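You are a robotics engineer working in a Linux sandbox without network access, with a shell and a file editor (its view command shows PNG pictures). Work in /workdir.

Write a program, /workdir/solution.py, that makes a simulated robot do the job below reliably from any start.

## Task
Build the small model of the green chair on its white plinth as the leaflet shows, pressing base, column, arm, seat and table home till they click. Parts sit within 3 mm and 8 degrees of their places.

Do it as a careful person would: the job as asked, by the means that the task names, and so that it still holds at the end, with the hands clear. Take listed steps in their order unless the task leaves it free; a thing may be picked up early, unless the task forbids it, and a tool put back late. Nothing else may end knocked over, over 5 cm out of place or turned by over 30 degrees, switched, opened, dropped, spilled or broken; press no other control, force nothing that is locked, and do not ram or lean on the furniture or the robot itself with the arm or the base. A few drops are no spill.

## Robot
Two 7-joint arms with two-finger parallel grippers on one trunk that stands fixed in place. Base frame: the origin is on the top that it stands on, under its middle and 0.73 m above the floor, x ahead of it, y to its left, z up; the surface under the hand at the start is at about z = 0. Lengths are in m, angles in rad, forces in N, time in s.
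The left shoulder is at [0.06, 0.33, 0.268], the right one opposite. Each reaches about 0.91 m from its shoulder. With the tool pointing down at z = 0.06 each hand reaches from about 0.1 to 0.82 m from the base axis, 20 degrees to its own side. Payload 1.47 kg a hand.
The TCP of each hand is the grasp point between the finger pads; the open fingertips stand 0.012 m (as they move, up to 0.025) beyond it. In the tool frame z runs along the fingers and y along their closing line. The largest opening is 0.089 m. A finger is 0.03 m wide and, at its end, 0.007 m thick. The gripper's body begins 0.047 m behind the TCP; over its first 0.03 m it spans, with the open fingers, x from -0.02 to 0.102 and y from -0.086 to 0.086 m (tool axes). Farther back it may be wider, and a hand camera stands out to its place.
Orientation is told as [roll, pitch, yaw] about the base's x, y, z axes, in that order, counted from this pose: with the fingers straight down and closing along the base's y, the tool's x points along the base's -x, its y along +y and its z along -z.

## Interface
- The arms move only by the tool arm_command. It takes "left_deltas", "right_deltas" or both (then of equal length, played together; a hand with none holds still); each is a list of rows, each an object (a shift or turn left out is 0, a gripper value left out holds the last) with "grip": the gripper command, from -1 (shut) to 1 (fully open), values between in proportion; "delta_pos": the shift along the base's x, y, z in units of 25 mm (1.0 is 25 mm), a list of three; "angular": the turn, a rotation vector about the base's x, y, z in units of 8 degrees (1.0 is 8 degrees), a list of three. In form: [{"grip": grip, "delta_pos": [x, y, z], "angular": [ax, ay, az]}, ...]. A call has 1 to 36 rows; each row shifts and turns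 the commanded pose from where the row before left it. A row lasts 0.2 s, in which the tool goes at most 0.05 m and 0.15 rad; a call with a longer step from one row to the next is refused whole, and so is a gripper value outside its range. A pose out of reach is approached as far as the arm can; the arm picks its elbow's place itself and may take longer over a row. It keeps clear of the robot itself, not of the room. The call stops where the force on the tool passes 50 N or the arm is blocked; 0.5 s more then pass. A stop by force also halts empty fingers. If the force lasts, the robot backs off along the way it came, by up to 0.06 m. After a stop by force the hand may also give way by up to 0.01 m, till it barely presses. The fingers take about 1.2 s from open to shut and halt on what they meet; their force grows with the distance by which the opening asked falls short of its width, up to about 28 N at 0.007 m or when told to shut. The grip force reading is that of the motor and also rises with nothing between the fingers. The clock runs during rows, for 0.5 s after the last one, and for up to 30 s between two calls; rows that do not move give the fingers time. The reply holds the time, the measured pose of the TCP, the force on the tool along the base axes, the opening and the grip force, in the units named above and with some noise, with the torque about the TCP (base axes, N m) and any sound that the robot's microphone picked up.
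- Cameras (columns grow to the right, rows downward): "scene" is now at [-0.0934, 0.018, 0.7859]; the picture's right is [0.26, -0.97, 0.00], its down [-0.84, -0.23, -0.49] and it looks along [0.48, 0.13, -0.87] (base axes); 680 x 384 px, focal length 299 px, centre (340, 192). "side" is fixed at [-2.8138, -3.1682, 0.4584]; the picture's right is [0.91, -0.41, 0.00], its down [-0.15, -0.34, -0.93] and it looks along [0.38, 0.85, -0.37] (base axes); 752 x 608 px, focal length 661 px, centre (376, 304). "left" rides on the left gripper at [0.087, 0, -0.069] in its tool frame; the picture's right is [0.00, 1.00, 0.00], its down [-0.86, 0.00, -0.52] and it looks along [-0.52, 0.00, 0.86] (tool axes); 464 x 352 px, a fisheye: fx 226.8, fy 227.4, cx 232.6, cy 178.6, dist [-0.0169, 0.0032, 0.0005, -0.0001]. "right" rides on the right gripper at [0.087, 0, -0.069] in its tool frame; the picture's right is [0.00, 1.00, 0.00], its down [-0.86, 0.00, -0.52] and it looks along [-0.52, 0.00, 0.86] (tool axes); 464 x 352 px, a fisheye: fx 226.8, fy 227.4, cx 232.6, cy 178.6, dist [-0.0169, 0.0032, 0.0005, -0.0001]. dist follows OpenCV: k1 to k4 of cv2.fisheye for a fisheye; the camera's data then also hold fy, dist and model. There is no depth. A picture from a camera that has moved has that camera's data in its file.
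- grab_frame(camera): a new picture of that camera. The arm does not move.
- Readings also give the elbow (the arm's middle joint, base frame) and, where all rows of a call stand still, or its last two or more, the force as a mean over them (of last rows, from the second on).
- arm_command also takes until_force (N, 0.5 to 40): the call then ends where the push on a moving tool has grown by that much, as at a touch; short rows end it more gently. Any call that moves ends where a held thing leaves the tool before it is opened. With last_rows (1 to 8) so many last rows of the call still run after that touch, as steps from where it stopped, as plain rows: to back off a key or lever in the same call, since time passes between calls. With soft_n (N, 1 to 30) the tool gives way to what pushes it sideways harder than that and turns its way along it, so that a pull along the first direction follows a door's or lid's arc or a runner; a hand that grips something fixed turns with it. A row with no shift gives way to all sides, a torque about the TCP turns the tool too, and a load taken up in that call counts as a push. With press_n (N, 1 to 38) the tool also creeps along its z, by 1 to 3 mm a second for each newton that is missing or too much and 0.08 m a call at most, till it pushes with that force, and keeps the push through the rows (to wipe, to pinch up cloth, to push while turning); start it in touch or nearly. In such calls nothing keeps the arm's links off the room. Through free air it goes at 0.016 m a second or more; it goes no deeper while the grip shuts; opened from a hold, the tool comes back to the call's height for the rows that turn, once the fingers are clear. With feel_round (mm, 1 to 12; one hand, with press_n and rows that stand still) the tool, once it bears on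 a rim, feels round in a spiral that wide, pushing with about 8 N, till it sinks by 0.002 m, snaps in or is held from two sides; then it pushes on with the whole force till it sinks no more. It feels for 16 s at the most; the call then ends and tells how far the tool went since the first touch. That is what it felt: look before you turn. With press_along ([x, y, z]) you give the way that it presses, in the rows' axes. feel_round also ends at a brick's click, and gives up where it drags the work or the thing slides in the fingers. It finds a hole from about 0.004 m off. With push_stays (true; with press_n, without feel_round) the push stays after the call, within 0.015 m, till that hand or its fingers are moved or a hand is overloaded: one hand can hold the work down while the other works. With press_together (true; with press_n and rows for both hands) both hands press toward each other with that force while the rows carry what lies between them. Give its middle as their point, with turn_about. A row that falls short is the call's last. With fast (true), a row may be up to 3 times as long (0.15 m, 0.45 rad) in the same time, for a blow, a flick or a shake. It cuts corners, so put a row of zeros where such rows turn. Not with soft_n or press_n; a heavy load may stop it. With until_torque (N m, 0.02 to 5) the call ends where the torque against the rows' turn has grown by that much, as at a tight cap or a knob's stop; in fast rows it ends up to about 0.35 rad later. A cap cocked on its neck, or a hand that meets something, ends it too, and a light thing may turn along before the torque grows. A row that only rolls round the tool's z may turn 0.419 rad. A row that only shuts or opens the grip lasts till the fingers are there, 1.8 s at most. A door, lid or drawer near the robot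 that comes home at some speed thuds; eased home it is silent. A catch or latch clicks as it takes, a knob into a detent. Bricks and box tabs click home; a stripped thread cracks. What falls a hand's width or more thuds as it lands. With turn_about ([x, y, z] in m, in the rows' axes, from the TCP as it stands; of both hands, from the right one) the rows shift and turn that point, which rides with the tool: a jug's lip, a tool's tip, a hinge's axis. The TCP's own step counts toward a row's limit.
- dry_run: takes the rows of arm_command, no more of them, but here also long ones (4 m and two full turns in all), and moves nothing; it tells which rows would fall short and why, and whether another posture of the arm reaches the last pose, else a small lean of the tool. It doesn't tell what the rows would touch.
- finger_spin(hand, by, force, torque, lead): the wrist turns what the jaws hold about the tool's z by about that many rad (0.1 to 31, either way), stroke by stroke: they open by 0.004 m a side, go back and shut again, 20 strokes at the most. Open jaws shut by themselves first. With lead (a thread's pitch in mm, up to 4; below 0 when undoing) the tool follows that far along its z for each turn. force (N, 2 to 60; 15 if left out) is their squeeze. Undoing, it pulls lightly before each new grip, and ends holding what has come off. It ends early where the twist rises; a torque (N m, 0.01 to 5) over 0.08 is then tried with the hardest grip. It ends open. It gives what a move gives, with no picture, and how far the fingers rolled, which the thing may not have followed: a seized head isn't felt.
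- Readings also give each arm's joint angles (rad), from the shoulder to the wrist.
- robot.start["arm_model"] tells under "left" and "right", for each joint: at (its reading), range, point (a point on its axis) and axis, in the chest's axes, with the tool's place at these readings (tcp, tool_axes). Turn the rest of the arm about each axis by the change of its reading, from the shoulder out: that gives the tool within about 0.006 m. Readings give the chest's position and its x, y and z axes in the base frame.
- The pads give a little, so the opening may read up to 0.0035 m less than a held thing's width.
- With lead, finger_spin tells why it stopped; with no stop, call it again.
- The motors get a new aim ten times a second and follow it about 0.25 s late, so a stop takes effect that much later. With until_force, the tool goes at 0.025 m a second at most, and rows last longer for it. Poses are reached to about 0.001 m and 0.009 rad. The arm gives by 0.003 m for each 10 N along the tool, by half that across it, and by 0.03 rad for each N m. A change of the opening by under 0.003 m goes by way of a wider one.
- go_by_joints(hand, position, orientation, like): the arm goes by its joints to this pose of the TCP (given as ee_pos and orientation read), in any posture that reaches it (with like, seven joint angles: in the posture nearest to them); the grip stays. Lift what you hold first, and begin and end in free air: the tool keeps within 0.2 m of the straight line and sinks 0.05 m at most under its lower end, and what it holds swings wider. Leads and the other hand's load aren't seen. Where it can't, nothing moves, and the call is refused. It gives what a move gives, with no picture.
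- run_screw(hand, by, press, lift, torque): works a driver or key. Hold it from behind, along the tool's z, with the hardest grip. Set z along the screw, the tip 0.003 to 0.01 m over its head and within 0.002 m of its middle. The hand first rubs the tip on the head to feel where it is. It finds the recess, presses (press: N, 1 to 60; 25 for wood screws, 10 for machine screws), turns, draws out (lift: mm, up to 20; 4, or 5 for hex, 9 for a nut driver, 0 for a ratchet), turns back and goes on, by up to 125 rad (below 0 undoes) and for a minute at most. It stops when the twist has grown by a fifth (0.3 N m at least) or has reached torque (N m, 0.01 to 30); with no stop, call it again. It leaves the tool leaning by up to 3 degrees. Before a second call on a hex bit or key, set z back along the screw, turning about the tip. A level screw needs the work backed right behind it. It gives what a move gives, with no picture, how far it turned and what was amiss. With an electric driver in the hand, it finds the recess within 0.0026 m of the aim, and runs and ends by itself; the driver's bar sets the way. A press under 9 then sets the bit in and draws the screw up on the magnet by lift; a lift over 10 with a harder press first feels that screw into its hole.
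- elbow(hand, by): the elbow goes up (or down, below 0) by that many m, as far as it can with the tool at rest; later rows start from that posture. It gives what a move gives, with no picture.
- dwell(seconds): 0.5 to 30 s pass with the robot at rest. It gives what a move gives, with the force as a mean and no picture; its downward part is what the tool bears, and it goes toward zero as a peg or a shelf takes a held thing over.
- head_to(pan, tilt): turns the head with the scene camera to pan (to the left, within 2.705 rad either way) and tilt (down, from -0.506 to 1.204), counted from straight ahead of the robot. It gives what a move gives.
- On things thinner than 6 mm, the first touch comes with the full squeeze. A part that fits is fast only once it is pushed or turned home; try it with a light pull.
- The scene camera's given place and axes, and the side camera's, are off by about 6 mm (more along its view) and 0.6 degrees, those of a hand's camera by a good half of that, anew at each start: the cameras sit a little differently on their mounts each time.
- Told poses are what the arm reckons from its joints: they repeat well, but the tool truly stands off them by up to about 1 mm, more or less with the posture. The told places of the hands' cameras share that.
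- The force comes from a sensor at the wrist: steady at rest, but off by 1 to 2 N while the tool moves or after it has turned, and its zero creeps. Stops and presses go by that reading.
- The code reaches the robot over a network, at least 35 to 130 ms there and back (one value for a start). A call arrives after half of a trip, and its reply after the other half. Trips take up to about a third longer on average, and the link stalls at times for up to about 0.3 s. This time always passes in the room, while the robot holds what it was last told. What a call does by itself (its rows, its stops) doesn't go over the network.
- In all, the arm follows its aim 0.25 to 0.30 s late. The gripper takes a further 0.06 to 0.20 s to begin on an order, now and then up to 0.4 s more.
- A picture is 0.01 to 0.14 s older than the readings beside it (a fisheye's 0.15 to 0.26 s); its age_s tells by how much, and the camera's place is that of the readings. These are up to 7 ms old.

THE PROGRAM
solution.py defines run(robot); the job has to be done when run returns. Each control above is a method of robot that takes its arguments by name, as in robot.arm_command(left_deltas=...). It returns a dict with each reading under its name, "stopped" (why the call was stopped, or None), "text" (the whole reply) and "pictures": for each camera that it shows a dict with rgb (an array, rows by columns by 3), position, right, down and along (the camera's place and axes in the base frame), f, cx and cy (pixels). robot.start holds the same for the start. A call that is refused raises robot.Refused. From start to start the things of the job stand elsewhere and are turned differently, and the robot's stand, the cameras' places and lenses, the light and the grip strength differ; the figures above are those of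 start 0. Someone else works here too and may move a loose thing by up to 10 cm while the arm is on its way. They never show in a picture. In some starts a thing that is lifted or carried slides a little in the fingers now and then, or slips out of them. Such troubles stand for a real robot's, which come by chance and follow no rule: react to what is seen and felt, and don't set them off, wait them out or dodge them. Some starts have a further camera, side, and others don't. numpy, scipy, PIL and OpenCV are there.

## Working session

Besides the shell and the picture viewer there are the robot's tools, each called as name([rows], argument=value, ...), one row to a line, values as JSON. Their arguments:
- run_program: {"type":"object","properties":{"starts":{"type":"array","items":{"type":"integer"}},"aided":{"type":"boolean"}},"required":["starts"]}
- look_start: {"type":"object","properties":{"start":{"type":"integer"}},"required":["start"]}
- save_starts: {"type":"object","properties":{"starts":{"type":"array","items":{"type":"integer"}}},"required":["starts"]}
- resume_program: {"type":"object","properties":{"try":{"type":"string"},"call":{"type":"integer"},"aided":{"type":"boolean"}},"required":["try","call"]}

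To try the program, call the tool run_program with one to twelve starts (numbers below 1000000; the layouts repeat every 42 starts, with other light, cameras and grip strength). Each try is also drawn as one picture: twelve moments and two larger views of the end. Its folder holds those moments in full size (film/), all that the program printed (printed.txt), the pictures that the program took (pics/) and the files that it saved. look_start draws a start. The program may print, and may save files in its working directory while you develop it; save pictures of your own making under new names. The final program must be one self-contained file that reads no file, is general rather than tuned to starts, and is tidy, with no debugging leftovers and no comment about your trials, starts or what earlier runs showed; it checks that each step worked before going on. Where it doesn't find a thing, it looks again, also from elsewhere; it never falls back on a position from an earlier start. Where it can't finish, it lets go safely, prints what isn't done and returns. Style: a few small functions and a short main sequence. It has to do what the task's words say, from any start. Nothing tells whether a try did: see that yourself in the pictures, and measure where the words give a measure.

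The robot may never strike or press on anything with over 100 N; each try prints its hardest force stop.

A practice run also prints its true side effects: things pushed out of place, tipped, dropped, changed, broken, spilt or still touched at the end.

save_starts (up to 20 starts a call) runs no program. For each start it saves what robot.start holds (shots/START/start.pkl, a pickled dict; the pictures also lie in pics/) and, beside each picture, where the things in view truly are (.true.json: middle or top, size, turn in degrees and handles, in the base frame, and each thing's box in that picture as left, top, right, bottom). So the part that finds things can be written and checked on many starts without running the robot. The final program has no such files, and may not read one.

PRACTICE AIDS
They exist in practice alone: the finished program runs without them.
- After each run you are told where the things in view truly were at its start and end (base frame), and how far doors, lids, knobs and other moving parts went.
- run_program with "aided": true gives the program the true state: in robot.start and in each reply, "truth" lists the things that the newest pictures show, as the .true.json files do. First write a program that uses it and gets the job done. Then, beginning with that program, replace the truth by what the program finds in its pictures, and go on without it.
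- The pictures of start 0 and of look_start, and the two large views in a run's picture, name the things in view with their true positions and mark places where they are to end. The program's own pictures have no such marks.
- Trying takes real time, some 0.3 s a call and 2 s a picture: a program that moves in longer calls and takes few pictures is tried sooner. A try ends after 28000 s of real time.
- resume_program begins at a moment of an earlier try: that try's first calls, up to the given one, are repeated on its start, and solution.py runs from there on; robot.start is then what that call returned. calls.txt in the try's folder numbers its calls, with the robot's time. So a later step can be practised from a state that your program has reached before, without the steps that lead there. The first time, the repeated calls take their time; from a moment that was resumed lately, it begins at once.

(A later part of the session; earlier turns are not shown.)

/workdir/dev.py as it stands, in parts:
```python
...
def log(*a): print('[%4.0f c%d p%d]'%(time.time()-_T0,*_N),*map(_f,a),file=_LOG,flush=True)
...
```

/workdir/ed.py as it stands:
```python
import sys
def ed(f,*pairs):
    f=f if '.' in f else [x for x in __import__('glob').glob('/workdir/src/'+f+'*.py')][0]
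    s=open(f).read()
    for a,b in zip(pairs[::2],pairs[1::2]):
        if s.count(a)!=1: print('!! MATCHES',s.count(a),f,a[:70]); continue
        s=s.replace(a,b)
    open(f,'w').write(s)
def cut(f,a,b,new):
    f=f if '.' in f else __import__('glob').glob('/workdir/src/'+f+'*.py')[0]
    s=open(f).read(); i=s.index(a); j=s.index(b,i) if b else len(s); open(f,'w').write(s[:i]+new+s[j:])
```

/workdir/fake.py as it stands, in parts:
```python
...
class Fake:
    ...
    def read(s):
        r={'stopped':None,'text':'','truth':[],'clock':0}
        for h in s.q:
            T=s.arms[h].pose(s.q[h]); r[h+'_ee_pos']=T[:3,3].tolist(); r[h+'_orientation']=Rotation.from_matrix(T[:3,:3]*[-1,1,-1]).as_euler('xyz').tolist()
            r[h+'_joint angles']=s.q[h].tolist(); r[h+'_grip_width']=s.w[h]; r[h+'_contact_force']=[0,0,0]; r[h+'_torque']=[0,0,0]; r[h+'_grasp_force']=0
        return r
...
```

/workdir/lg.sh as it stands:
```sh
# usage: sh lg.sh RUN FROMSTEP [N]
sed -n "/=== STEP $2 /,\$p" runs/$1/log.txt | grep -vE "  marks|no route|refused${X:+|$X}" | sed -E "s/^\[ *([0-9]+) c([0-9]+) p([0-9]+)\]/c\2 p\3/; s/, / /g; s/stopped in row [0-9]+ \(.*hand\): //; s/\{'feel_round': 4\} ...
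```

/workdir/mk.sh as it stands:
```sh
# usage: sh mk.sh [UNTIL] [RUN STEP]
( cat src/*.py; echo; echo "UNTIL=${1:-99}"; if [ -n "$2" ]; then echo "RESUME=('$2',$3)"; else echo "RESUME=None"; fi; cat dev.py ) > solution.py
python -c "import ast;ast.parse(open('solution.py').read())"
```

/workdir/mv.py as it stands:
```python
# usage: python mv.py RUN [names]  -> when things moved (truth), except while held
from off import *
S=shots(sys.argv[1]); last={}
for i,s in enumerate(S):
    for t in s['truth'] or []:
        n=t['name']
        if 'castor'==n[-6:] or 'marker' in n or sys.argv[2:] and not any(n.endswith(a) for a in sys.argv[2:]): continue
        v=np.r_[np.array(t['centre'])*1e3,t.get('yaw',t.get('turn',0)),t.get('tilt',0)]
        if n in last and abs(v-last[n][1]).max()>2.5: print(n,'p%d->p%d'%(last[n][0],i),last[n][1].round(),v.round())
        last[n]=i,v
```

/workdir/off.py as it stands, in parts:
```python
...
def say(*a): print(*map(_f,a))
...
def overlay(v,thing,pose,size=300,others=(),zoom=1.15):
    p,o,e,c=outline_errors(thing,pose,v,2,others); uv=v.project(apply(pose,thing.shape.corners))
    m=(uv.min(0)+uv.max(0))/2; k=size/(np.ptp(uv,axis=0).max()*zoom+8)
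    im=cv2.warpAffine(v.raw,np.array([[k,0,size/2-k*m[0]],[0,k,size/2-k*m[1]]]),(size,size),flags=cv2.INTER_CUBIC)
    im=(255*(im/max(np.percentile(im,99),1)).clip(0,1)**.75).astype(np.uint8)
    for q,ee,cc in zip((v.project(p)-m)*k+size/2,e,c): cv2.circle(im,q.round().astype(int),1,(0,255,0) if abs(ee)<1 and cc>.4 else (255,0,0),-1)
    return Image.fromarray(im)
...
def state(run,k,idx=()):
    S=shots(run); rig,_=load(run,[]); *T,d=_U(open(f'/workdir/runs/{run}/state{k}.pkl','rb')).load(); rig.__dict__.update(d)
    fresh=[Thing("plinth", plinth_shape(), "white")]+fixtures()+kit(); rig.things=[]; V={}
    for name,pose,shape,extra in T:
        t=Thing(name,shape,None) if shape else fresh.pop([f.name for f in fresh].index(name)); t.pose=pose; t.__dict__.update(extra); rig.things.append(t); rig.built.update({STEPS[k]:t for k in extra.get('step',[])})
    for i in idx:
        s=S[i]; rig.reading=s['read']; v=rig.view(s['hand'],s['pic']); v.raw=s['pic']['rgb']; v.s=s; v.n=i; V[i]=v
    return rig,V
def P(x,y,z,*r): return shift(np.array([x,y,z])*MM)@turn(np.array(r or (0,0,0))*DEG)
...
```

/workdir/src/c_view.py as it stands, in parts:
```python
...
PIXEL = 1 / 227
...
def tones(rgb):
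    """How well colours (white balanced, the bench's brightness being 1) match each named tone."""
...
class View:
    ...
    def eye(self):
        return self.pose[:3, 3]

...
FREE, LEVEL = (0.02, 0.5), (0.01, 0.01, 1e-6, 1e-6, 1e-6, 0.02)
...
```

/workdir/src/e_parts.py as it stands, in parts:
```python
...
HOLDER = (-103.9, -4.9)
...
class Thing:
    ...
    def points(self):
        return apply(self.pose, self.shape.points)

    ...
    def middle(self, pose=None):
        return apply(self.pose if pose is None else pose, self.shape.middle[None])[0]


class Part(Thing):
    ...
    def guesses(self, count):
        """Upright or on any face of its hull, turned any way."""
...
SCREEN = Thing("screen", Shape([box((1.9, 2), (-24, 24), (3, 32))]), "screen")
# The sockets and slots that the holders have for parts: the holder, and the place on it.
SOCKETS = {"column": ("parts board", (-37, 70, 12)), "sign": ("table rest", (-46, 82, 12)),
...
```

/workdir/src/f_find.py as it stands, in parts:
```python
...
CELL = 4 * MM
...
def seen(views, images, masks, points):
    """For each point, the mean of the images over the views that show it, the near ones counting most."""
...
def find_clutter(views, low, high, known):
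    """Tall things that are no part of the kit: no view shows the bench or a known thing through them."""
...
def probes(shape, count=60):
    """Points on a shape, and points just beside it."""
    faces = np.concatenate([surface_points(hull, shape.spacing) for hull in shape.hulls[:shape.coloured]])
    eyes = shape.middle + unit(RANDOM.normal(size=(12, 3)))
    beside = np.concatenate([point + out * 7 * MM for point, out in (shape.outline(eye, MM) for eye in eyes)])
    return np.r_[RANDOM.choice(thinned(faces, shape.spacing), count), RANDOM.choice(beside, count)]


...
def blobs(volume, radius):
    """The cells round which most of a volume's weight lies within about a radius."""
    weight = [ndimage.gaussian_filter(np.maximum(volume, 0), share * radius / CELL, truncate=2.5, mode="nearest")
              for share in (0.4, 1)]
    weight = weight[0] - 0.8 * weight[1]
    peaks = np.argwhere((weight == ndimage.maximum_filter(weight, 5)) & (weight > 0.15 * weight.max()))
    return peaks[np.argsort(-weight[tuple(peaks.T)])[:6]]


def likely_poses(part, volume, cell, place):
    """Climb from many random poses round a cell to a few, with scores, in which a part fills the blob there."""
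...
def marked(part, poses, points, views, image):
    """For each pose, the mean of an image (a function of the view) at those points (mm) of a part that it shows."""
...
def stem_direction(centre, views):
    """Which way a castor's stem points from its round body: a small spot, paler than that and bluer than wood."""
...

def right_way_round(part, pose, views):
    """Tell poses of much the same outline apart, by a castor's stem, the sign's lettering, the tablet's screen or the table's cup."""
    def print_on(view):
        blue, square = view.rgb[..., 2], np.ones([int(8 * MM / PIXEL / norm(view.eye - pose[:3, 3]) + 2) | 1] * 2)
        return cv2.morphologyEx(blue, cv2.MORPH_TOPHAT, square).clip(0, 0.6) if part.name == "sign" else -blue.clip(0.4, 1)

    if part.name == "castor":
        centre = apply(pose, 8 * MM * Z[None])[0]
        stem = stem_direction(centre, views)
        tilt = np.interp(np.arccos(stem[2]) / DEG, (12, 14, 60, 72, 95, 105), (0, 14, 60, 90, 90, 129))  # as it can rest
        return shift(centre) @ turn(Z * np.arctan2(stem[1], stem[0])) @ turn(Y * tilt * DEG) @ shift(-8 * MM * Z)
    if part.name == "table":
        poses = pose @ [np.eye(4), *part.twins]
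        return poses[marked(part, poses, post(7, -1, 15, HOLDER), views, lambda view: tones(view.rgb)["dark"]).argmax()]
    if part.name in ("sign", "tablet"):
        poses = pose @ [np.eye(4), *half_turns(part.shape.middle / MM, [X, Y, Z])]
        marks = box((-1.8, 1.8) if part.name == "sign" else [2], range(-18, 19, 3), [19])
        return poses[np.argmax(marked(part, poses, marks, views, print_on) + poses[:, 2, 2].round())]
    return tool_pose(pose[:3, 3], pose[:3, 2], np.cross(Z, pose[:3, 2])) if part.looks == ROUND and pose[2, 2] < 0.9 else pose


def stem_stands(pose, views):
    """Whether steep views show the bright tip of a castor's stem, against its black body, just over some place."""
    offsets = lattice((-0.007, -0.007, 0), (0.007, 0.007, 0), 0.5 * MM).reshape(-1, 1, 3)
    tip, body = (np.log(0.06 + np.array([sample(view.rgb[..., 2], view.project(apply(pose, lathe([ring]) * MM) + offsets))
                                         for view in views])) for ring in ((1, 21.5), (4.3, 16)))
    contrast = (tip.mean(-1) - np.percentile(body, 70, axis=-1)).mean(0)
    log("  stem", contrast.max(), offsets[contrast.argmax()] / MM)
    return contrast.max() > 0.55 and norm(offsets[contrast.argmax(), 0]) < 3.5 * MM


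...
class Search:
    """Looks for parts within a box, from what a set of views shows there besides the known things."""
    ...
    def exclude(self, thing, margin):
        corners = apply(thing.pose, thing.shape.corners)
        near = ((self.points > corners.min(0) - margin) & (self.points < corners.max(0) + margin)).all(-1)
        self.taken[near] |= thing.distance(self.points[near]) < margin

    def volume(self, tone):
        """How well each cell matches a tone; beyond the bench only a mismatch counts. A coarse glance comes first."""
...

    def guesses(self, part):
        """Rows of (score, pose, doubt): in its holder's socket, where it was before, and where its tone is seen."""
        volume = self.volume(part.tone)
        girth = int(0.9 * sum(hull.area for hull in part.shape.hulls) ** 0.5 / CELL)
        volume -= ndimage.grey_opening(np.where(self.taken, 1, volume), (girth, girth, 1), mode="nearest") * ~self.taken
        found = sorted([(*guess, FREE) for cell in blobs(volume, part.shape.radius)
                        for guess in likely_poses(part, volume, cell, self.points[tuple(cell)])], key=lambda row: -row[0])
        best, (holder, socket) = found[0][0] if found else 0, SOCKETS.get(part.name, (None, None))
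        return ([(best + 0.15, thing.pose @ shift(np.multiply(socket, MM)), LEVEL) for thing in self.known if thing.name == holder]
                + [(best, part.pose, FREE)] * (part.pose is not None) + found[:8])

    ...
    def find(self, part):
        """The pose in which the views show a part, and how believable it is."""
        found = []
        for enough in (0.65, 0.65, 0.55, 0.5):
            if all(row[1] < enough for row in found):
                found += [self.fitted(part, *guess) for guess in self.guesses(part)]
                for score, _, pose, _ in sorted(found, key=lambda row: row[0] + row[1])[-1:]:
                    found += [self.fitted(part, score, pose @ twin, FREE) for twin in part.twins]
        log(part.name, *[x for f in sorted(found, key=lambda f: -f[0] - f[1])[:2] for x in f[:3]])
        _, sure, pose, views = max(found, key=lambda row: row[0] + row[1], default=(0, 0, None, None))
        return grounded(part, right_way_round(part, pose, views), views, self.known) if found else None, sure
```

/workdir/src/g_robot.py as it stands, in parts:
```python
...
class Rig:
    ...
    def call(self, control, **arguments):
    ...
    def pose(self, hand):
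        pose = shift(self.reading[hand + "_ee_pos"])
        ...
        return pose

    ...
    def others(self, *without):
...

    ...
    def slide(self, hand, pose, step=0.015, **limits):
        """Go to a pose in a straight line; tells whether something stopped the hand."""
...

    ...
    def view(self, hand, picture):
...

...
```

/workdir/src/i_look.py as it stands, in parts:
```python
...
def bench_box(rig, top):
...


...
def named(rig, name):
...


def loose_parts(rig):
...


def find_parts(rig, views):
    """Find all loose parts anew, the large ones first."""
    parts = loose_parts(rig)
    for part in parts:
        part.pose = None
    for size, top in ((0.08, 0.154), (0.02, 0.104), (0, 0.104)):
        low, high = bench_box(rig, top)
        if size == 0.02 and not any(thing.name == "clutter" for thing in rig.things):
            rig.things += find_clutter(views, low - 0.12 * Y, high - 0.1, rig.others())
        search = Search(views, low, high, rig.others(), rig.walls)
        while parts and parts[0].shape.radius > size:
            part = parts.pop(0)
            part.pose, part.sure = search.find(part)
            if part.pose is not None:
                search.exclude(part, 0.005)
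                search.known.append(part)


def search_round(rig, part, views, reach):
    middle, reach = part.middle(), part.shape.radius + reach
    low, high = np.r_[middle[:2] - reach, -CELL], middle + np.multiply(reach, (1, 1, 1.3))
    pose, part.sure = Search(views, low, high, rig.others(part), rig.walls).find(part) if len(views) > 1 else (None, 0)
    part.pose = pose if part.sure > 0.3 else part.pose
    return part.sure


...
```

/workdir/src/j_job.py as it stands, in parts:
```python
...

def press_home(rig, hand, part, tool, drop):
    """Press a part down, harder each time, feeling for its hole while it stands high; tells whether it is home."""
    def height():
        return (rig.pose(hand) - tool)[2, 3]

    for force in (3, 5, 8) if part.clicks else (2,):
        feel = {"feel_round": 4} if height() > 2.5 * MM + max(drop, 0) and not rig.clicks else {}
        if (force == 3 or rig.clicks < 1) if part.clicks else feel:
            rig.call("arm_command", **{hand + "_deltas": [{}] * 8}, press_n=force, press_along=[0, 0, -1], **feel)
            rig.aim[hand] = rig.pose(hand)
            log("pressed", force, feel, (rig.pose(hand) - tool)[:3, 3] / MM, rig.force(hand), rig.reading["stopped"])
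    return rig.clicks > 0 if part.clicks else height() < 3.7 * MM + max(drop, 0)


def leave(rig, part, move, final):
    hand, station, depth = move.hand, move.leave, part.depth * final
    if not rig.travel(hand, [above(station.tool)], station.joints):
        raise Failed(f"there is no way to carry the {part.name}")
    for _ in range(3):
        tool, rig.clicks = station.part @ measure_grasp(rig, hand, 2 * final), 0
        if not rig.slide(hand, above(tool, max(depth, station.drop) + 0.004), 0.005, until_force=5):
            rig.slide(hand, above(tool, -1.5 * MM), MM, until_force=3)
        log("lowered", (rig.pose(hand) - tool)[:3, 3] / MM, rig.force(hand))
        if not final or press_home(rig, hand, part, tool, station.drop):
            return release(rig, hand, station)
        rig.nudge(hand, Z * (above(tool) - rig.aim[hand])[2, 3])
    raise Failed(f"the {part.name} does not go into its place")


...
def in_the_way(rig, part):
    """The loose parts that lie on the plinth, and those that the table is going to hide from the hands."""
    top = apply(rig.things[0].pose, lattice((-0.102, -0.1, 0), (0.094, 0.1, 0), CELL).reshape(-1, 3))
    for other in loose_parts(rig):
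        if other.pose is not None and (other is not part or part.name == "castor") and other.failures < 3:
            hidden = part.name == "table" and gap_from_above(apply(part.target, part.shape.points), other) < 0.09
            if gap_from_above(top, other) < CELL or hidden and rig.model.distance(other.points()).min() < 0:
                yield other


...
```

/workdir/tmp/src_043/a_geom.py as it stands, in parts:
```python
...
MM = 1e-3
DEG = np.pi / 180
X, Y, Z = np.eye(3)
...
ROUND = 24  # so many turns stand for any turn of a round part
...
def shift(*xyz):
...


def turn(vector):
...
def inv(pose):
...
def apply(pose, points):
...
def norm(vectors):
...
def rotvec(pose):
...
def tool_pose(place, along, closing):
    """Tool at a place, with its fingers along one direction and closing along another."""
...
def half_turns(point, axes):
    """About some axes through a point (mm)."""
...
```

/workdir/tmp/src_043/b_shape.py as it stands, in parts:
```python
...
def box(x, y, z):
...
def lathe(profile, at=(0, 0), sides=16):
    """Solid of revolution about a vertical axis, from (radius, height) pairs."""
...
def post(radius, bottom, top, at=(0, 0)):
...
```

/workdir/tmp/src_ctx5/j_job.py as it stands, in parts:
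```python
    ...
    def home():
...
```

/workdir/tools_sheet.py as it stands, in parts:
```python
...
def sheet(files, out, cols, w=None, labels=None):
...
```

```bash
cd /workdir && python - <<'E'
from ed import *
cut('j','def press_home','def leave','''def press(rig, hand, force, **feel):
    rig.call("arm_command", **{hand + "_deltas": [{}] * 8}, press_n=force, press_along=[0, 0, -1], **feel)
    rig.aim[hand] = rig.pose(hand)


def press_home(rig, hand, part, tool, drop):
    """Feel for a part's hole while it stands high, set it straight and press, harder each time; tells whether it is home."""
    def height():
        return (rig.pose(hand) - tool)[2, 3] - max(drop, 0)

    for force in (3, 5, 8) if part.clicks else (4,):
        if height() > 2.5 * MM and not rig.clicks:
            press(rig, hand, force - 2, feel_round=4)
            log("felt", force - 2, (rig.pose(hand) - tool)[:3, 3] / MM, rotvec(rig.pose(hand) @ inv(tool)) / DEG, rig.force(hand), rig.reading["stopped"])
        if part.clicks and rig.clicks < 1:
            rig.slide(hand, shift((part.pose - part.target)[:3, 3]) @ tool)
            log("straight", (rig.pose(hand) - tool)[:3, 3] / MM, rotvec(rig.pose(hand) @ inv(tool)) / DEG, rig.force(hand))
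            press(rig, hand, force)
            log("pressed", force, (rig.pose(hand) - tool)[:3, 3] / MM, rotvec(rig.pose(hand) @ inv(tool)) / DEG, rig.force(hand), rig.reading["stopped"])
    return rig.clicks > 0 if part.clicks else height() < 3.7 * MM


''')
E
grep -h "STEP 8" runs/047_start{26,14,12,2}/log.txt; sh mk.sh 11 047_start26 8
```

```text
[1008 c637 p126] === STEP 8 swing arm cpu 225.1
[ 846 c611 p132] === STEP 8 swing arm cpu 143.7
[ 802 c573 p115] === STEP 8 swing arm cpu 123.6
[1966 c1242 p297] === STEP 8 swing arm cpu 512.8
```

```bash
cd /workdir && grep -E "FAILED|=== STEP|dragged|move .* False|STOPPED|END" runs/047_start2/log.txt | sed -E 's/ take.*//; s/, / /g' | cut -c1-130 | head -60; for r in 1 4 12 14 26 40; do echo "-- $r"; grep -E "FAILED|dragged|STOPPED|END" runs/047_start$r/log.txt | cut -c1-100; done
```

```text
[ 216 c80 p28] === STEP 0 sign cpu 47.84
[ 239 c90 p31] move seat False 6.37 right
[ 360 c179 p45] === STEP 1 castor cpu 77.7
[ 418 c225 p52] === STEP 2 castor cpu 84.71
[ 477 c273 p59] === STEP 3 castor cpu 89.93
[ 599 c375 p87] FAILED the castor is nowhere to be seen
[ 656 c416 p94] === STEP 4 castor cpu 132.4
[ 689 c447 p99] FAILED the castor slipped out of the fingers
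[ 689 c448 p99] STOPPED go_by_joints stopped (right hand): the held thing left the tool; the commanded pose is now the measured on
[ 784 c513 p119] FAILED the castor is nowhere to be seen
[ 960 c620 p149] FAILED the swing arm is nowhere to be seen
[1152 c723 p180] FAILED the swing arm is nowhere to be seen
[1395 c834 p211] FAILED the swing arm is nowhere to be seen
[1439 c857 p216] FAILED something is in the way to the castor
[1502 c900 p223] === STEP 5 castor cpu 409.8
[1605 c944 p236] move castor False 6.123 right
[1627 c951 p237] FAILED the castor has moved
[1712 c1017 p257] FAILED the castor is nowhere to be seen
[1806 c1100 p273] === STEP 6 star base cpu 491.4
[1872 c1151 p282] === STEP 7 column cpu 501.8
[1898 c1180 p286] FAILED the column slipped out of the fingers
[1898 c1181 p286] STOPPED go_by_joints stopped (left hand): the held thing left the tool; the commanded pose is now the measured o
[1917 c1200 p290] FAILED something is in the way to the column
[1966 c1242 p297] === STEP 8 swing arm cpu 512.8
[2060 c1311 p317] FAILED the swing arm is nowhere to be seen
[2228 c1414 p347] FAILED the swing arm is nowhere to be seen
[2303 c1453 p358] move swing arm False 6.066 right
[2407 c1519 p369] === STEP 9 seat cpu 645.4
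[2477 c1565 p378] === STEP 10 table cpu 657.8
[2502 c1581 p381] move bottle False 2.559 right
[2601 c1635 p389] dragged left <[87.5 -90.5 41.3] [168.8 45.2 -22.2]> <[87.6 -66.5 41.3] [-170.1 41.3 22.4]>
[2690 c1695 p403] dragged left <[91.4 -99.4 38.7] [-161.1 43.2 43.2]> <[65.5 -84.4 38.7] [-161.1 43.2 43.2]>
[2802 c1724 p409] dragged left <[74.4 -89.0 35.1] [-35.2 -131.2 -14.6]> <[99.8 -29.1 35.1] [32.0 -131.9 13.3]>
[2869 c1773 p415] dragged left <[101.1 -42.8 35.3] [-35.2 -131.2 -14.6]> <[86.5 -52.2 35.3] [32.0 -131.9 13.3]>
[2919 c1803 p421] dragged left <[103.6 -16.4 42.4] [161.1 43.2 -43.2]> <[118.9 -2.1 42.4] [-162.7 39.5 43.6]>
[2985 c1829 p427] FAILED no hand can grasp the table
[3048 c1842 p430] FAILED no hand can grasp the table
[3115 c1852 p433] FAILED no hand can grasp the table
[3186 c1915 p453] FAILED the table is nowhere to be seen
[3243 c1933 p456] dragged left <[93.6 -20.7 35.7] [-0.0 -135.0 -0.0]> <[85.6 73.9 35.7] [66.2 -121.2 27.4]>
[3286 c1967 p462] dragged left <[95.7 44.3 34.7] [-35.2 -131.2 -14.6]> <[96.1 90.9 34.7] [32.0 -131.9 13.3]>
[3334 c2002 p468] dragged right <[119.1 92.2 41.2] [180.0 -0.0 0.0]> <[104.1 118.2 41.2] [158.0 86.3 0.0]>
[3374 c2033 p474] dragged left <[118.4 95.1 40.9] [180.0 -0.0 0.0]> <[92.4 110.1 40.9] [158.0 86.3 0.0]>
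[3415 c2067 p480] dragged left <[122.7 102.9 39.3] [180.0 -0.0 0.0]> <[137.7 128.9 39.3] [180.0 -0.0 0.0]>
[3462 c2101 p486] dragged right <[127.9 106.4 36.1] [180.0 -0.0 0.0]> <[127.9 136.4 36.1] [158.0 86.3 0.0]>
[3509 c2137 p492] dragged right <[134.3 117.2 35.4] [42.8 -159.8 5.6]> <[134.3 167.2 35.4] [42.8 -159.8 5.6]>
[3552 c2170 p498] dragged right <[134.5 158.9 35.3] [-0.0 -165.0 -0.0]> <[134.5 188.9 35.3] [-0.0 -165.0 -0.0]>
[3591 c2199 p504] move table False 6.089 right
[3674 c2268 p515] === STEP 11 tablet cpu 1092
[3736 c2323 p524] === STEP 12 bottle cpu 1099
[3841 c2406 p539] END cpu 1108
-- 1
[ 765 c519 p104] FAILED the column slipped out of the fingers
[ 794 c545 p108] FAILED the fingers did not close on the column as they should
[ 819 c570 p112] FAILED the fingers did not close on the column as they should
[ 899 c634 p132] FAILED the column is nowhere to be seen
[ 950 c655 p136] FAILED the fingers did not close on the column as they should
[1129 c770 p154] FAILED the swing arm slipped out of the fingers
[1418 c938 p184] FAILED the table slipped out of the fingers
[1671 c1121 p221] END cpu 252.8
-- 4
[ 395 c213 p49] FAILED the fingers did not close on the castor as they should
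[ 843 c595 p113] FAILED the swing arm slipped out of the fingers
[ 844 c596 p113] STOPPED go_by_joints stopped (right hand): the held thing left the tool; the comman
[1393 c943 p174] FAILED the bottle slipped out of the fingers
[1393 c944 p174] STOPPED go_by_joints stopped (right hand): the held thing left the tool; the comman
[1518 c1027 p189] END cpu 249.3
-- 12
[1214 c896 p174] END cpu 168.4
-- 14
[ 409 c237 p70] FAILED the castor is nowhere to be seen
[1013 c736 p154] FAILED the fingers did not close on the table as they should
[1345 c958 p192] END cpu 217.4
-- 26
[ 767 c457 p93] FAILED something is in the way to the castor
[1083 c665 p130] FAILED the fingers did not close on the swing arm as they should
[1678 c1027 p194] END cpu 347.4
-- 40
[ 966 c660 p126] dragged left <[430.4, 395.3, 41.4] [180.0, -0.0, 0.0]> <[460.4, 395.3, 41.4] [180.0
[1032 c694 p132] dragged left <[434.3, 394.1, 41.5] [180.0, -0.0, 0.0]> <[464.3, 394.1, 41.5] [180.0
[1097 c728 p138] dragged left <[435.5, 393.5, 41.7] [180.0, -0.0, 0.0]> <[465.5, 393.5, 41.7] [180.0
[1591 c1025 p189] FAILED the bottle has moved
[1701 c1111 p204] END cpu 304.9
```

```bash
cd /workdir && export OMP_NUM_THREADS=1 && python mv.py 047_start2 "swing arm" table | head -24; grep -E "\] swing arm|STEP 8|FAILED the swing" runs/047_start2/log.txt | sed -E "s/^\[ *([0-9]+) c([0-9]+) p([0-9]+)\]/p\3/; s/, / /g; s/([0-9]\.[0-9][0-9])[0-9]+/\1/g; s/([0-9]{2})\.[0-9]/\1/g" | cut -c1-130 | head -40
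```

```text
model swing arm p210->p211 [281. 430.  56. -95.   1.] [277. 430.  57. -95.   7.]
model swing arm p211->p212 [277. 430.  57. -95.   7.] [271. 420.  54. -93.  21.]
model swing arm p215->p216 [271. 421.  54. -93.  20.] [245. 392.  14. -37. 102.]
model swing arm p358->p359 [245. 392.  14. -38. 102.] [ 541. -137.   53.  -41.   87.]
model swing arm p359->p360 [ 541. -137.   53.  -41.   87.] [ 541. -136.    9.  -41.   87.]
model swing arm p363->p364 [ 541. -136.    9.  -41.   87.] [368. 235. 200. -90.   1.]
model swing arm p366->p367 [368. 235. 200. -90.   1.] [370. 233. 155. -89.   0.]
model table p402->p403 [ 132. -104.   19.  -10.   11.] [109. -92.  17. -10.   9.]
model table p408->p409 [109. -92.  17. -10.   9.] [133. -31.  15.  11.   7.]
model table p414->p415 [133. -31.  15.  11.   7.] [116. -30.  14.  26.   6.]
model table p420->p421 [116. -30.  14.  26.   6.] [121. -22.  15.   5.   6.]
model table p455->p456 [121. -22.  15.   5.   6.] [123.  48.  15.   9.   6.]
model table p461->p462 [123.  48.  15.   9.   6.] [125.  79.  10.  13.   3.]
model table p467->p468 [125.  79.  10.  13.   3.] [124.  82.  10.  12.   2.]
model table p473->p474 [124.  82.  10.  12.   2.] [120.  83.  10.  15.   7.]
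model table p479->p480 [120.  83.  10.  15.   7.] [127.  96.   5.   9.   5.]
model table p485->p486 [127.  96.   5.   9.   5.] [128. 103.   5.  11.   5.]
model table p491->p492 [128. 103.   5.  11.   5.] [128. 148.   5.  12.   5.]
model table p497->p498 [128. 148.   5.  12.   5.] [128. 177.   5.  12.   5.]
model table p504->p505 [128. 177.   5.  12.   5.] [363. -46.  48.   7.   6.]
model table p505->p506 [363. -46.  48.   7.   6.] [362. -44.   5.   7.   5.]
model table p509->p510 [362. -44.   5.   7.   5.] [275. 211. 246. -90.   0.]
model table p512->p513 [275. 211. 246. -90.   0.] [275. 211. 200. -90.   0.]
p24 swing arm 0.13 0.83 <[317 397 13] [-0.1 -1.3 -5.3]> 0.13 0.58 <[238 468 115] [94 -78 126]>
p87 swing arm 0.16 0.89 <[317 397 13] [-0.1 -1.8 -5.3]> 0.16 0.61 <[238 468 114] [94 -78 126]>
p119 swing arm 0.19 0.37 <[302 180 3.2] [6.8 22 -64]> 0.19 0.30 <[354 250 121] [47 -96 62]>
p122 swing arm 0.28 0.25 <[325 268 23] [89 19 93]> 0.24 0.28 <[330 267 18] [9.8 -4.5 108]>
p127 swing arm 0.40 0.49 <[631 85 42] [-72 45 71]> 0.40 0.39 <[532 149 126] [133 76 75]>
p130 swing arm 0.10 0.28 <[659 114 65] [-65 14 64]> 0.10 0.28 <[624 182 107] [126 6.0 34]>
p149 swing arm 0.25 0.22 <[324 268 24] [125 56 24]> 0.24 0.22 <[325 269 25] [126 55 24]>
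p149 FAILED the swing arm is nowhere to be seen
p152 swing arm 0.32 0.17 <[334 248 23] [-65 110 63]> 0.32 0.17 <[325 385 63] [143 64 5.9]>
p157 swing arm 0.15 0.40 <[657 168 14] [-105 58 54]> 0.27 0.24 <[329 267 19] [41 5.4 105]>
p160 swing arm 0.00 0.30 <[486 155 158] [-4.6 -8.8 136]> 0.00 0.24 <[474 55 242] [-60 -57 -46]>
p180 swing arm 0.19 0.28 <[324 266 19] [88 15 95]> 0.19 0.27 <[329 266 20] [30 -4.1 105]>
p180 FAILED the swing arm is nowhere to be seen
p183 swing arm 0.23 0.17 <[341 147 16] [-76 127 43]> 0.24 0.15 <[351 149 17] [-82 122 41]>
p188 swing arm 0.35 0.34 <[646 162 3.1] [18 24 29]> 0.36 0.30 <[650 184 6.9] [17 21 43]>
p191 swing arm 0.02 -0.08 <[445 347 119] [35 120 -104]> 0.02 -0.09 <[544 354 107] [26 1.2 123]>
p211 swing arm 0.20 0.23 <[324 268 20] [84 13 94]> 0.18 0.23 <[363 169 101] [-83 -2.8 -27]>
p211 FAILED the swing arm is nowhere to be seen
p257 swing arm 0.35 0.92 <[308 379 25] [71 -72 -10]> 0.35 0.92 <[308 379 25] [71 -72 -10]>
p297 === STEP 8 swing arm cpu 512
p317 swing arm 0.19 0.33 <[430 274 49] [-52 -40 98]> 0.16 0.34 <[346 160 44] [-24 -64 -99]>
p317 FAILED the swing arm is nowhere to be seen
p320 swing arm 0.21 0.27 <[437 272 38] [-64 -30 95]> 0.21 0.27 <[437 272 38] [-64 -30 95]>
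p325 swing arm 0.44 0.36 <[620 69 128] [-13 68 -133]> 0.49 0.26 <[434 273 37] [-70 -33 100]>
p328 swing arm 0.07 0.29 <[714 15 131] [-31 -40 -48]> 0.07 0.27 <[724 88 77] [-64 21 122]>
p347 swing arm 0.15 0.38 <[353 165 48] [-24 -70 -95]> 0.15 0.38 <[354 165 49] [-25 -70 -94]>
p347 FAILED the swing arm is nowhere to be seen
p350 swing arm 0.18 0.35 <[359 151 47] [-42 35 -70]> 0.24 0.28 <[401 299 18] [-100 -62 123]>
p355 swing arm 0.30 0.93 <[309 381 23] [72 -72 -10]> 0.30 0.33 <[164 402 -1.4] [10 101 -69]>
p358 swing arm 0.51 0.91 <[308 380 25] [72 -72 -11]> 0.51 0.91 <[308 380 25] [72 -72 -10]>
p363 swing arm 0.62 0.93 <[606 -130 10] [67 -56 3.1]> 0.62 0.93 <[606 -130 10] [67 -56 3.1]>
```

```bash
cd /workdir && export OMP_NUM_THREADS=1 && cat > tmp/sa.py <<'E'
import sys; sys.path.insert(0,'/workdir')
from off import *
ims=[]
for run,k,idx,true in (('047_start2',4,range(99,119),P(317,397,13,0,-1.5,-5.3)),('047_start2',8,range(297,317),P(308,380,25,72,-72,-11))):
    rig,V=state(run,k,idx); V=list(V.values()); part=named(rig,'swing arm')
    for p in loose_parts(rig):
        if p.name in('swing arm','column','castor'): p.pose=None
    low,high=bench_box(rig,.104); S=Search(V,low,high,rig.others(),rig.walls); vol=S.volume(part.tone)
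    girth = int(0.9 * sum(hull.area for hull in part.shape.hulls) ** 0.5 / CELL); vol -= ndimage.grey_opening(np.where(S.taken, 1, vol), (girth, girth, 1), mode="nearest") * ~S.taken
    print(girth,part.shape.radius,[(S.points[tuple(c)]*1e3).round().astype(int).tolist() for c in blobs(vol,part.shape.radius)])
    for c in blobs(vol,part.shape.radius): print([round(float(s),2) for s,_ in likely_poses(part,vol,c,S.points[tuple(c)])],end=' ')
    print('true',ndimage.map_coordinates(vol,((apply(true,probes(part.shape)[:60])-low)/CELL).T,order=1).mean())
    ims.append(Image.fromarray((vol.max(2)[::-1,::-1]*255).clip(0,255).astype(np.uint8)).resize((vol.shape[1]*3,vol.shape[0]*3)).convert('RGB'))
sheet(ims,'tmp/a.png',2)
E
python tmp/sa.py
```

```text
16 0.07444105050306585 [[328, 250, 32], [344, 162, 40], [72, -10, 104]]
[0.2, 0.19, 0.19, 0.19] [0.21, 0.2, 0.19, 0.18] [0.22, 0.2, 0.2, 0.19] true 0.13728316
16 0.07444105050306585 [[372, 170, 48]]
[0.18, 0.17, 0.16, 0.15] true 0.36561787
```

View /workdir/tmp/a.png

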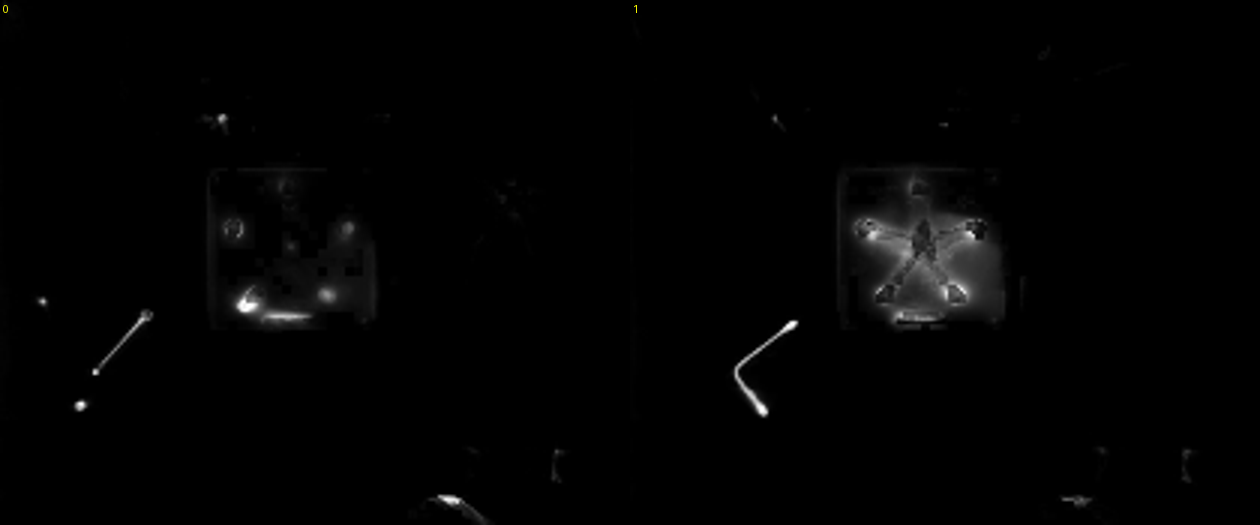

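```bash
cd /workdir && python - <<'E'
from ed import *
ed('f','weight > 0.15 * weight.max()','weight > 0.02 * weight.max()',
'''    def guesses(self, part):
        """Rows of (score, pose, doubt): in its holder's socket, where it was before, and where its tone is seen."""''',
'''    def guesses(self, part, variety):
        """Rows of (score, pose, doubt): in its holder's socket, where it was before, and where its tone is seen."""''',
'''        found = sorted([(*guess, FREE) for cell in blobs(volume, part.shape.radius)
                        for guess in likely_poses(part, volume, cell, self.points[tuple(cell)])], key=lambda row: -row[0])
''','''        found = {variety * rank - score: (score, pose, FREE) for cell in blobs(volume, part.shape.radius)
                 for rank, (score, pose) in enumerate(likely_poses(part, volume, cell, self.points[tuple(cell)]))}
        found = [found[key] for key in sorted(found)]
''',
'''        for enough in (0.65, 0.65, 0.55, 0.5):''','''        for enough, variety in ((0.65, 0), (0.65, 0.1), (0.55, 0), (0.5, 0.1)):''',
'self.guesses(part)]','self.guesses(part, variety)]')
cut('i','def find_parts','def search_round','''def find_parts(rig, views):
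    """Find all loose parts anew, the large ones first. One that is not seen is taken to be where it was."""
    parts = loose_parts(rig)
    for size, top in ((0.08, 0.154), (0.02, 0.104), (0, 0.104)):
        low, high = bench_box(rig, top)
        if size == 0.02 and not any(thing.name == "clutter" for thing in rig.things):
            rig.things += find_clutter(views, low - 0.12 * Y, high - 0.1, rig.others())
        search = Search(views, low, high, rig.others(*parts), rig.walls)
        while parts and parts[0].shape.radius > size:
            part = parts.pop(0)
            pose, part.sure = search.find(part)
            if pose is not None and (part.sure > 0.45 or part.pose is None):
                part.pose = pose
                search.exclude(part, 0.005)
                search.known.append(part)


''')
ed('j','if other.pose is not None and (other is not part','if other.sure > 0.45 and (other is not part')
E
X="pregrasp|sits|in hand|vs truth|lowered|stem|pressed" W=170 sh lg.sh 047_start1 7 24; python mv.py 047_start1 column
```

```text
c492 p100 === STEP 7 column cpu 113.6
c506 p103 column 0.46 0.77 <[323.8 418.4 12.0] [-0.0 -0.0 0.2]>
c506 p103 move column True 0.25 right take 0.12 20° leave 0.12 20° 0 <[6.3 0.0 90.4] [177.3 -0.0 -31.3]> <[408.6 104.1 48.4] [0.0 0.0 90.0]>
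c516 p104 width 0.00 0.00
c519 p104 FAILED the column slipped out of the fingers
c532 p107 column 0.69 0.76 <[356.8 268.5 17.9] [-50.2 84.5 -69.5]>
c532 p107 move column True 2.75 left take 0.97 30° leave 1.03 60° 0 <[22.1 0.0 77.7] [155.9 -0.0 -90.0]> <[408.6 104.1 48.4] [-0.0 0.0 -90.0]>
c541 p108 width 0 0.00
c545 p108 FAILED the fingers did not close on the column as they should
c557 p111 column 0.59 0.76 <[356.1 267.8 18.7] [27.6 86.6 5.4]>
c557 p111 move column True 3.63 left take 1.29 1° leave 2.05 90° 0 <[18.5 0.0 80.0] [-0.0 -90.0 -0.0]> <[408.6 104.1 48.4] [-0.0 0.0 -90.0]>
c566 p112 width 0 0.00
c570 p112 FAILED the fingers did not close on the column as they should
c634 p132 seat 0.54 0.85 <[605.4 -241.8 0.2] [-24.9 1.1 171.5]>
c634 p132 table 0.63 0.82 <[324.8 -161.6 19.4] [-0.3 -0.6 -0.2]>
c634 p132 tablet 0.90 0.93 <[275.9 -85.9 12.0] [-0.0 0.0 -0.1]>
c634 p132 bottle 0.29 0.79 <[179.9 30.4 -2.4] [1.0 6.5 -142.7]>
c634 p132 swing arm 0.45 0.87 <[202.8 357.6 10.3] [29.6 -86.6 -46.7]>
c634 p132 column 0.53 0.87 <[357.0 267.3 20.9] [104.1 38.7 79.8]>
c634 p132 FAILED the column is nowhere to be seen
c643 p135 column 0.62 0.68 <[356.5 268.5 18.1] [-26.8 88.7 -50.5]>
c643 p135 move column True 4.27 left take 2.79 32° leave 1.03 60° 0 <[18.6 0.0 83.7] [155.9 -0.0 -90.0]> <[408.6 104.1 48.4] [-0.0 0.0 -90.0]>
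c651 p136 width 0 0.00
c655 p136 FAILED the fingers did not close on the column as they should
model column p103->p104 [324. 419.  51. -90.   0.] [ 363.  267.   19. -105.   89.]
model column p139->p140 [ 363.  267.   19. -105.   89.] [ 408.  107.  132. -178.    0.]
model column p142->p143 [ 408.  107.  132. -178.    0.] [ 409.  104.   89. -178.    0.]
```

```bash
cd /workdir && export OMP_NUM_THREADS=1 && grep -E "\] column 0" runs/047_start2/log.txt runs/046_start19/log.txt | cut -c1-130 | tail -9; cat > tmp/cl.py <<'E'
import sys; sys.path.insert(0,'/workdir')
from off import *
ims=[]
for run,idx,p in (('047_start1',[104,105,106,108,109,110],P(356.8,268.5,17.9,-50.2,84.5,-69.5)),):
    rig,V=state(run,7,idx); t=named(rig,'column')
    for v in V.values(): ims.append(overlay(v,t,p@t.twins[0],300,rig.others(t),1.3).rotate(180))
import re
for run,n in(('046_start19',110),('047_start2',289)):
    m=re.search(r'p%d\] column \S+ \S+ <\[(.*?)\] \[(.*?)\]>'%n,open(f'runs/{run}/log.txt').read()); p=P(*eval(m[1]),*eval(m[2]))
    rig,V=state(run,7,range(n-3,n)); t=named(rig,'column')
    for v in V.values(): ims.append(overlay(v,t,p,300,rig.others(t),1.3).rotate(180))
sheet(ims,'tmp/a.png',4)
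E
python tmp/cl.py
```

```text
runs/047_start2/log.txt:[1886 c1169 p285] column 0.5094 0.718 <[335.1, 535.7, 12.0] [-0.0, -0.0, -5.3]> 0.3594 0.7261 <[335.4, 535
runs/047_start2/log.txt:[1908 c1192 p289] column 0.636 0.8393 <[413.2, 413.2, 18.8] [94.7, -3.9, 58.1]> 0.6234 0.8397 <[413.1, 413
runs/047_start2/log.txt:[1930 c1212 p293] column 0.6137 0.7934 <[414.1, 413.3, 19.2] [47.8, 77.8, -36.8]> 0.6137 0.7653 <[413.9, 4
runs/046_start19/log.txt:[ 205 c69 p24] column 0.4959 0.5098 <[316.9, 426.4, 12.0] [-0.0, -0.0, 0.7]> 0.492 0.5098 <[316.9, 426.4,
runs/046_start19/log.txt:[ 755 c537 p106] column 0.5388 0.757 <[316.4, 425.9, 12.0] [-0.0, -0.0, 0.7]> 0.3888 0.783 <[316.5, 425.4
runs/046_start19/log.txt:[ 782 c565 p110] column 0.628 0.7992 <[351.0, 329.5, 18.6] [-2.2, -90.8, 30.1]> 0.6151 0.8103 <[351.2, 32
runs/046_start19/log.txt:[ 872 c646 p131] column 0.4909 0.9114 <[350.9, 330.4, 17.1] [-65.5, -76.6, 90.0]> 0.5067 0.895 <[307.5, 3
runs/046_start19/log.txt:[ 891 c658 p134] column 0.5835 0.8835 <[350.2, 330.1, 17.1] [115.2, 12.2, -114.9]> 0.5835 0.878 <[350.4, 
runs/046_start19/log.txt:[ 915 c683 p138] column 0.5672 0.8866 <[349.3, 330.7, 17.1] [117.0, 29.6, -123.4]> 0.5557 0.8847 <[349.4,
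```

View /workdir/tmp/a.png

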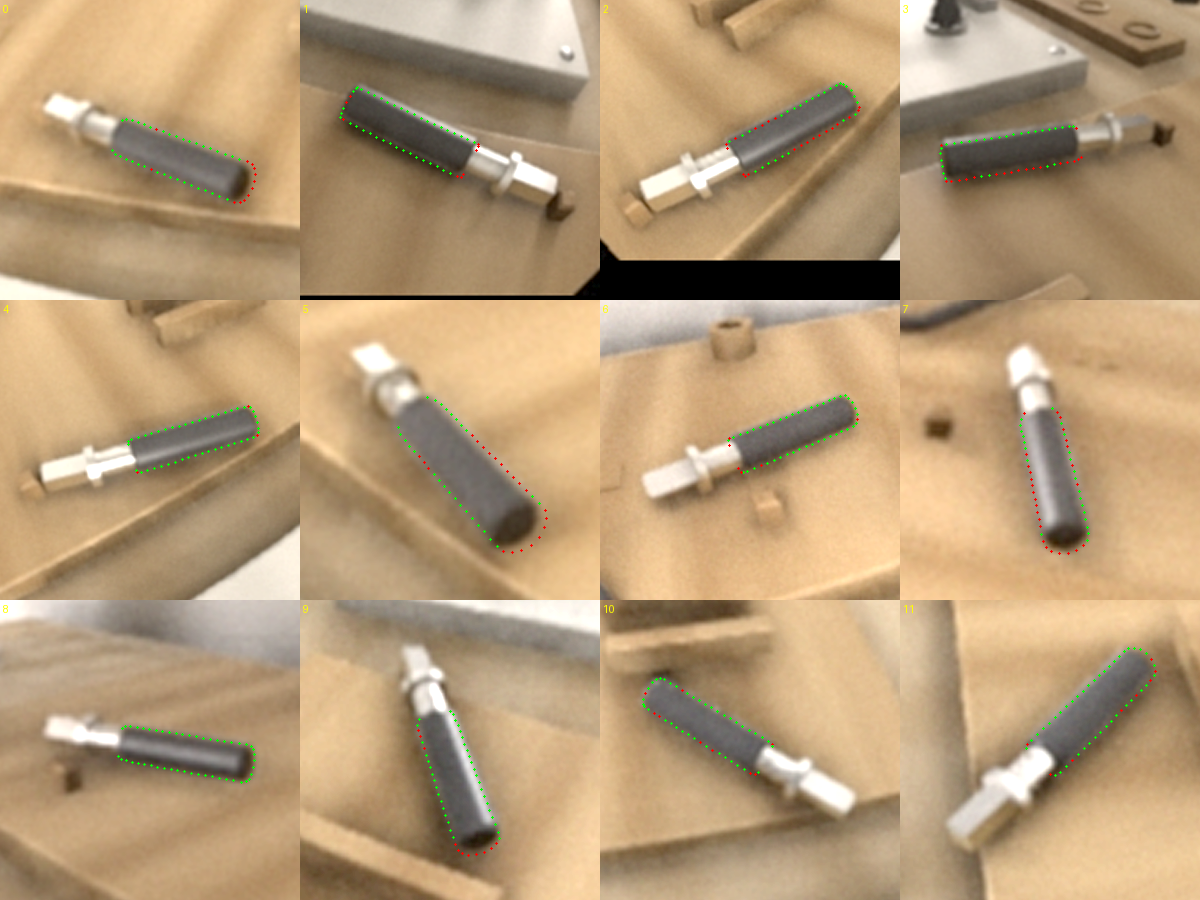

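```bash
cd /workdir && export OMP_NUM_THREADS=1 && grep -B3 "met at" runs/047_start2/log.txt runs/047_start26/log.txt -h | grep -E "move|met" | sed -E 's/, / /g' | cut -c1-200; python - <<'E'
from ed import *
cut('f','def right_way_round','def stem_stands','''def right_way_round(part, pose, views):
    """Tell poses of much the same outline apart, by a castor's stem or by another part's mark."""
    def mark(view):
        blue, square = view.rgb[..., 2], np.ones([int(8 * MM / PIXEL / norm(view.eye - pose[:3, 3]) + 2) | 1] * 2)
        if part.name in ("sign", "column"):
            return cv2.morphologyEx(blue, cv2.MORPH_TOPHAT if part.name == "sign" else cv2.MORPH_GRADIENT, square).clip(0, 0.6)
        return tones(view.rgb)["dark"] if part.name == "table" else -blue.clip(0.4, 1)

    if part.name == "castor":
        centre = apply(pose, 8 * MM * Z[None])[0]
        stem = stem_direction(centre, views)
        tilt = np.interp(np.arccos(stem[2]) / DEG, (12, 14, 60, 72, 95, 105), (0, 14, 60, 90, 90, 129))  # as it can rest
        return shift(centre) @ turn(Z * np.arctan2(stem[1], stem[0])) @ turn(Y * tilt * DEG) @ shift(-8 * MM * Z)
    if part.name in MARKS and (part.name != "column" or pose[2, 2] < 0.9):
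        poses = pose @ [np.eye(4), *(part.twins or half_turns(part.shape.middle / MM, [X, Y, Z]))]
        pose = poses[np.argmax(marked(part, poses, MARKS[part.name], views, mark) + poses[:, 2, 2].round() * (part.name != "table"))]
    return tool_pose(pose[:3, 3], pose[:3, 2], np.cross(Z, pose[:3, 2])) if part.looks == ROUND and pose[2, 2] < 0.9 else pose


''')
ed('e','''# The sockets and slots''','''# Points that tell which way round a part lies: on the lettering, the screen, the cup and the chrome end.
MARKS = {"sign": box((-1.8, 1.8), range(-18, 19, 3), [19]), "tablet": box([2], range(-18, 19, 3), [19]),
         "table": post(7, -1, 15, HOLDER), "column": lathe([(3, z) for z in range(56, 78, 4)], sides=6)}
# The sockets and slots''')
E
cat > tmp/cl.py <<'E'
import sys,re; sys.path.insert(0,'/workdir')
from off import *
import off
_m=marked
def mk(*a):
    s=_m(*a); print(s,end=' '); return s
off.marked=mk
for run,n in(('047_start1',107),('047_start1',111),('047_start1',135),('047_start1',132),('046_start19',110),('046_start19',134),('047_start2',289)):
    m=re.search(r'p%d\] column \S+ \S+ <\[(.*?)\] \[(.*?)\]>'%n,open(f'runs/{run}/log.txt').read()); p=P(*eval(m[1]),*eval(m[2]))
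    rig,V=state(run,7,range(n-3,n)); t=named(rig,'column'); say(t.middle(right_way_round(t,p,list(V.values()))))
for run,k,idx in (('047_start2',4,range(99,119)),('047_start2',8,range(297,317))):
  for keep in (0,1):
    rig,V=state(run,k,idx); V=list(V.values()); a=named(rig,'swing arm'); t0=time.time()
    if not keep: a.pose=None
    find_parts(rig,V); say(a.sure,a.pose,time.time()-t0,[round(float(p.sure),2) for p in loose_parts(rig)])
E
python tmp/cl.py
```

```text
[1427 c848 p215] move castor True 2.104 left take 1.441 10° leave 0.6631 10° 0.002 <[3.8 0.0 30.7] [179.3 -0.0 -15.7]> <[343.3 157.6 16.0] [0.0 -0.0 -45.1]>
[1438 c856 p216] met at <[-0.0 -0.3 -28.6] [-0.0 -0.1 -0.1]>
[1909 c1192 p289] move column True 3.46 left take 2.249 39° leave 0.7612 50° 0 <[16.5 0.0 86.8] [163.1 -0.0 -76.1]> <[408.4 203.7 49.7] [0.0 -0.0 -90.1]>
[1916 c1199 p290] met at <[-0.3 -0.3 -3.0] [0.2 0.4 0.2]>
[ 748 c448 p92] move castor True 5.1 right take 3.226 61° leave 0.3225 30° -0.002 <[21.6 0.0 32.5] [173.9 -0.0 -46.6]> <[432.6 27.5 16.0] [-0.0 -0.0 164.9]>
[ 767 c456 p93] met at <[-0.4 -1.5 -10.4] [0.2 0.0 -0.1]>
[0.14 0.3 ] [0.363, 0.267, 0.018]
[0.16 0.22] [0.362, 0.266, 0.019]
[0.14 0.22] [0.363, 0.267, 0.018]
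[0.1  0.28] [0.363, 0.266, 0.02]
[0.21 0.06] [0.313, 0.317, 0.019]
[0.27 0.12] [0.313, 0.318, 0.018]
[0.23 0.14] [0.436, 0.381, 0.019]
[0.49 0.04 0.06 0.  ] [-0.13 -0.13 -0.59 -0.61] 0.8594 <[318.0, 397.4, 13.3] [0.1, -1.7, -5.3]> 33.69 [0.87, 0.87, 0.89, 0.95, 0.66, 0.86, 0.62, 0.88, 0.86]
[0.49 0.04 0.06 0.  ] [-0.13 -0.13 -0.59 -0.61] 0.8565 <[318.0, 397.4, 13.4] [0.1, -1.8, -5.3]> 32.78 [0.87, 0.87, 0.89, 0.95, 0.79, 0.86, 0.62, 0.87, 0.86]
[0.49 0.04 0.05 0.  ] [-0.26 -0.25 -0.44 -0.46] 0.9204 <[307.8, 379.8, 25.5] [72.1, -72.9, -10.2]> 21 [0.85, 0.84, 0.92, 0.8, 0.92]
[0.49 0.04 0.05 0.  ] [-0.26 -0.25 -0.44 -0.46] 0.9212 <[307.8, 379.8, 25.5] [72.1, -72.9, -10.2]> 20.99 [0.85, 0.84, 0.92, 0.79, 0.92]
```

```bash
cd /workdir && sh mk.sh && cat > sm.sh <<'E'
# usage: sh sm.sh BATCH  -> troubles of each run
for r in runs/$1_*; do echo "-- $r $(cat $r/printed.txt | cut -c1-150)"; grep -E "FAILED|dragged|STOPPED|END|Traceback" $r/log.txt | grep -v "held thing left" | sed -E "s/^\[ *([0-9]+) c([0-9]+) p([0-9]+)\]/p\3/; s/FAILED (the )?//; s/ as they should//; s/ out of the fingers//; s/(dragged).*/\1/" | cut -c1-70 | tr '\n' ';'; echo; done
E
```

```text
(no output)
```

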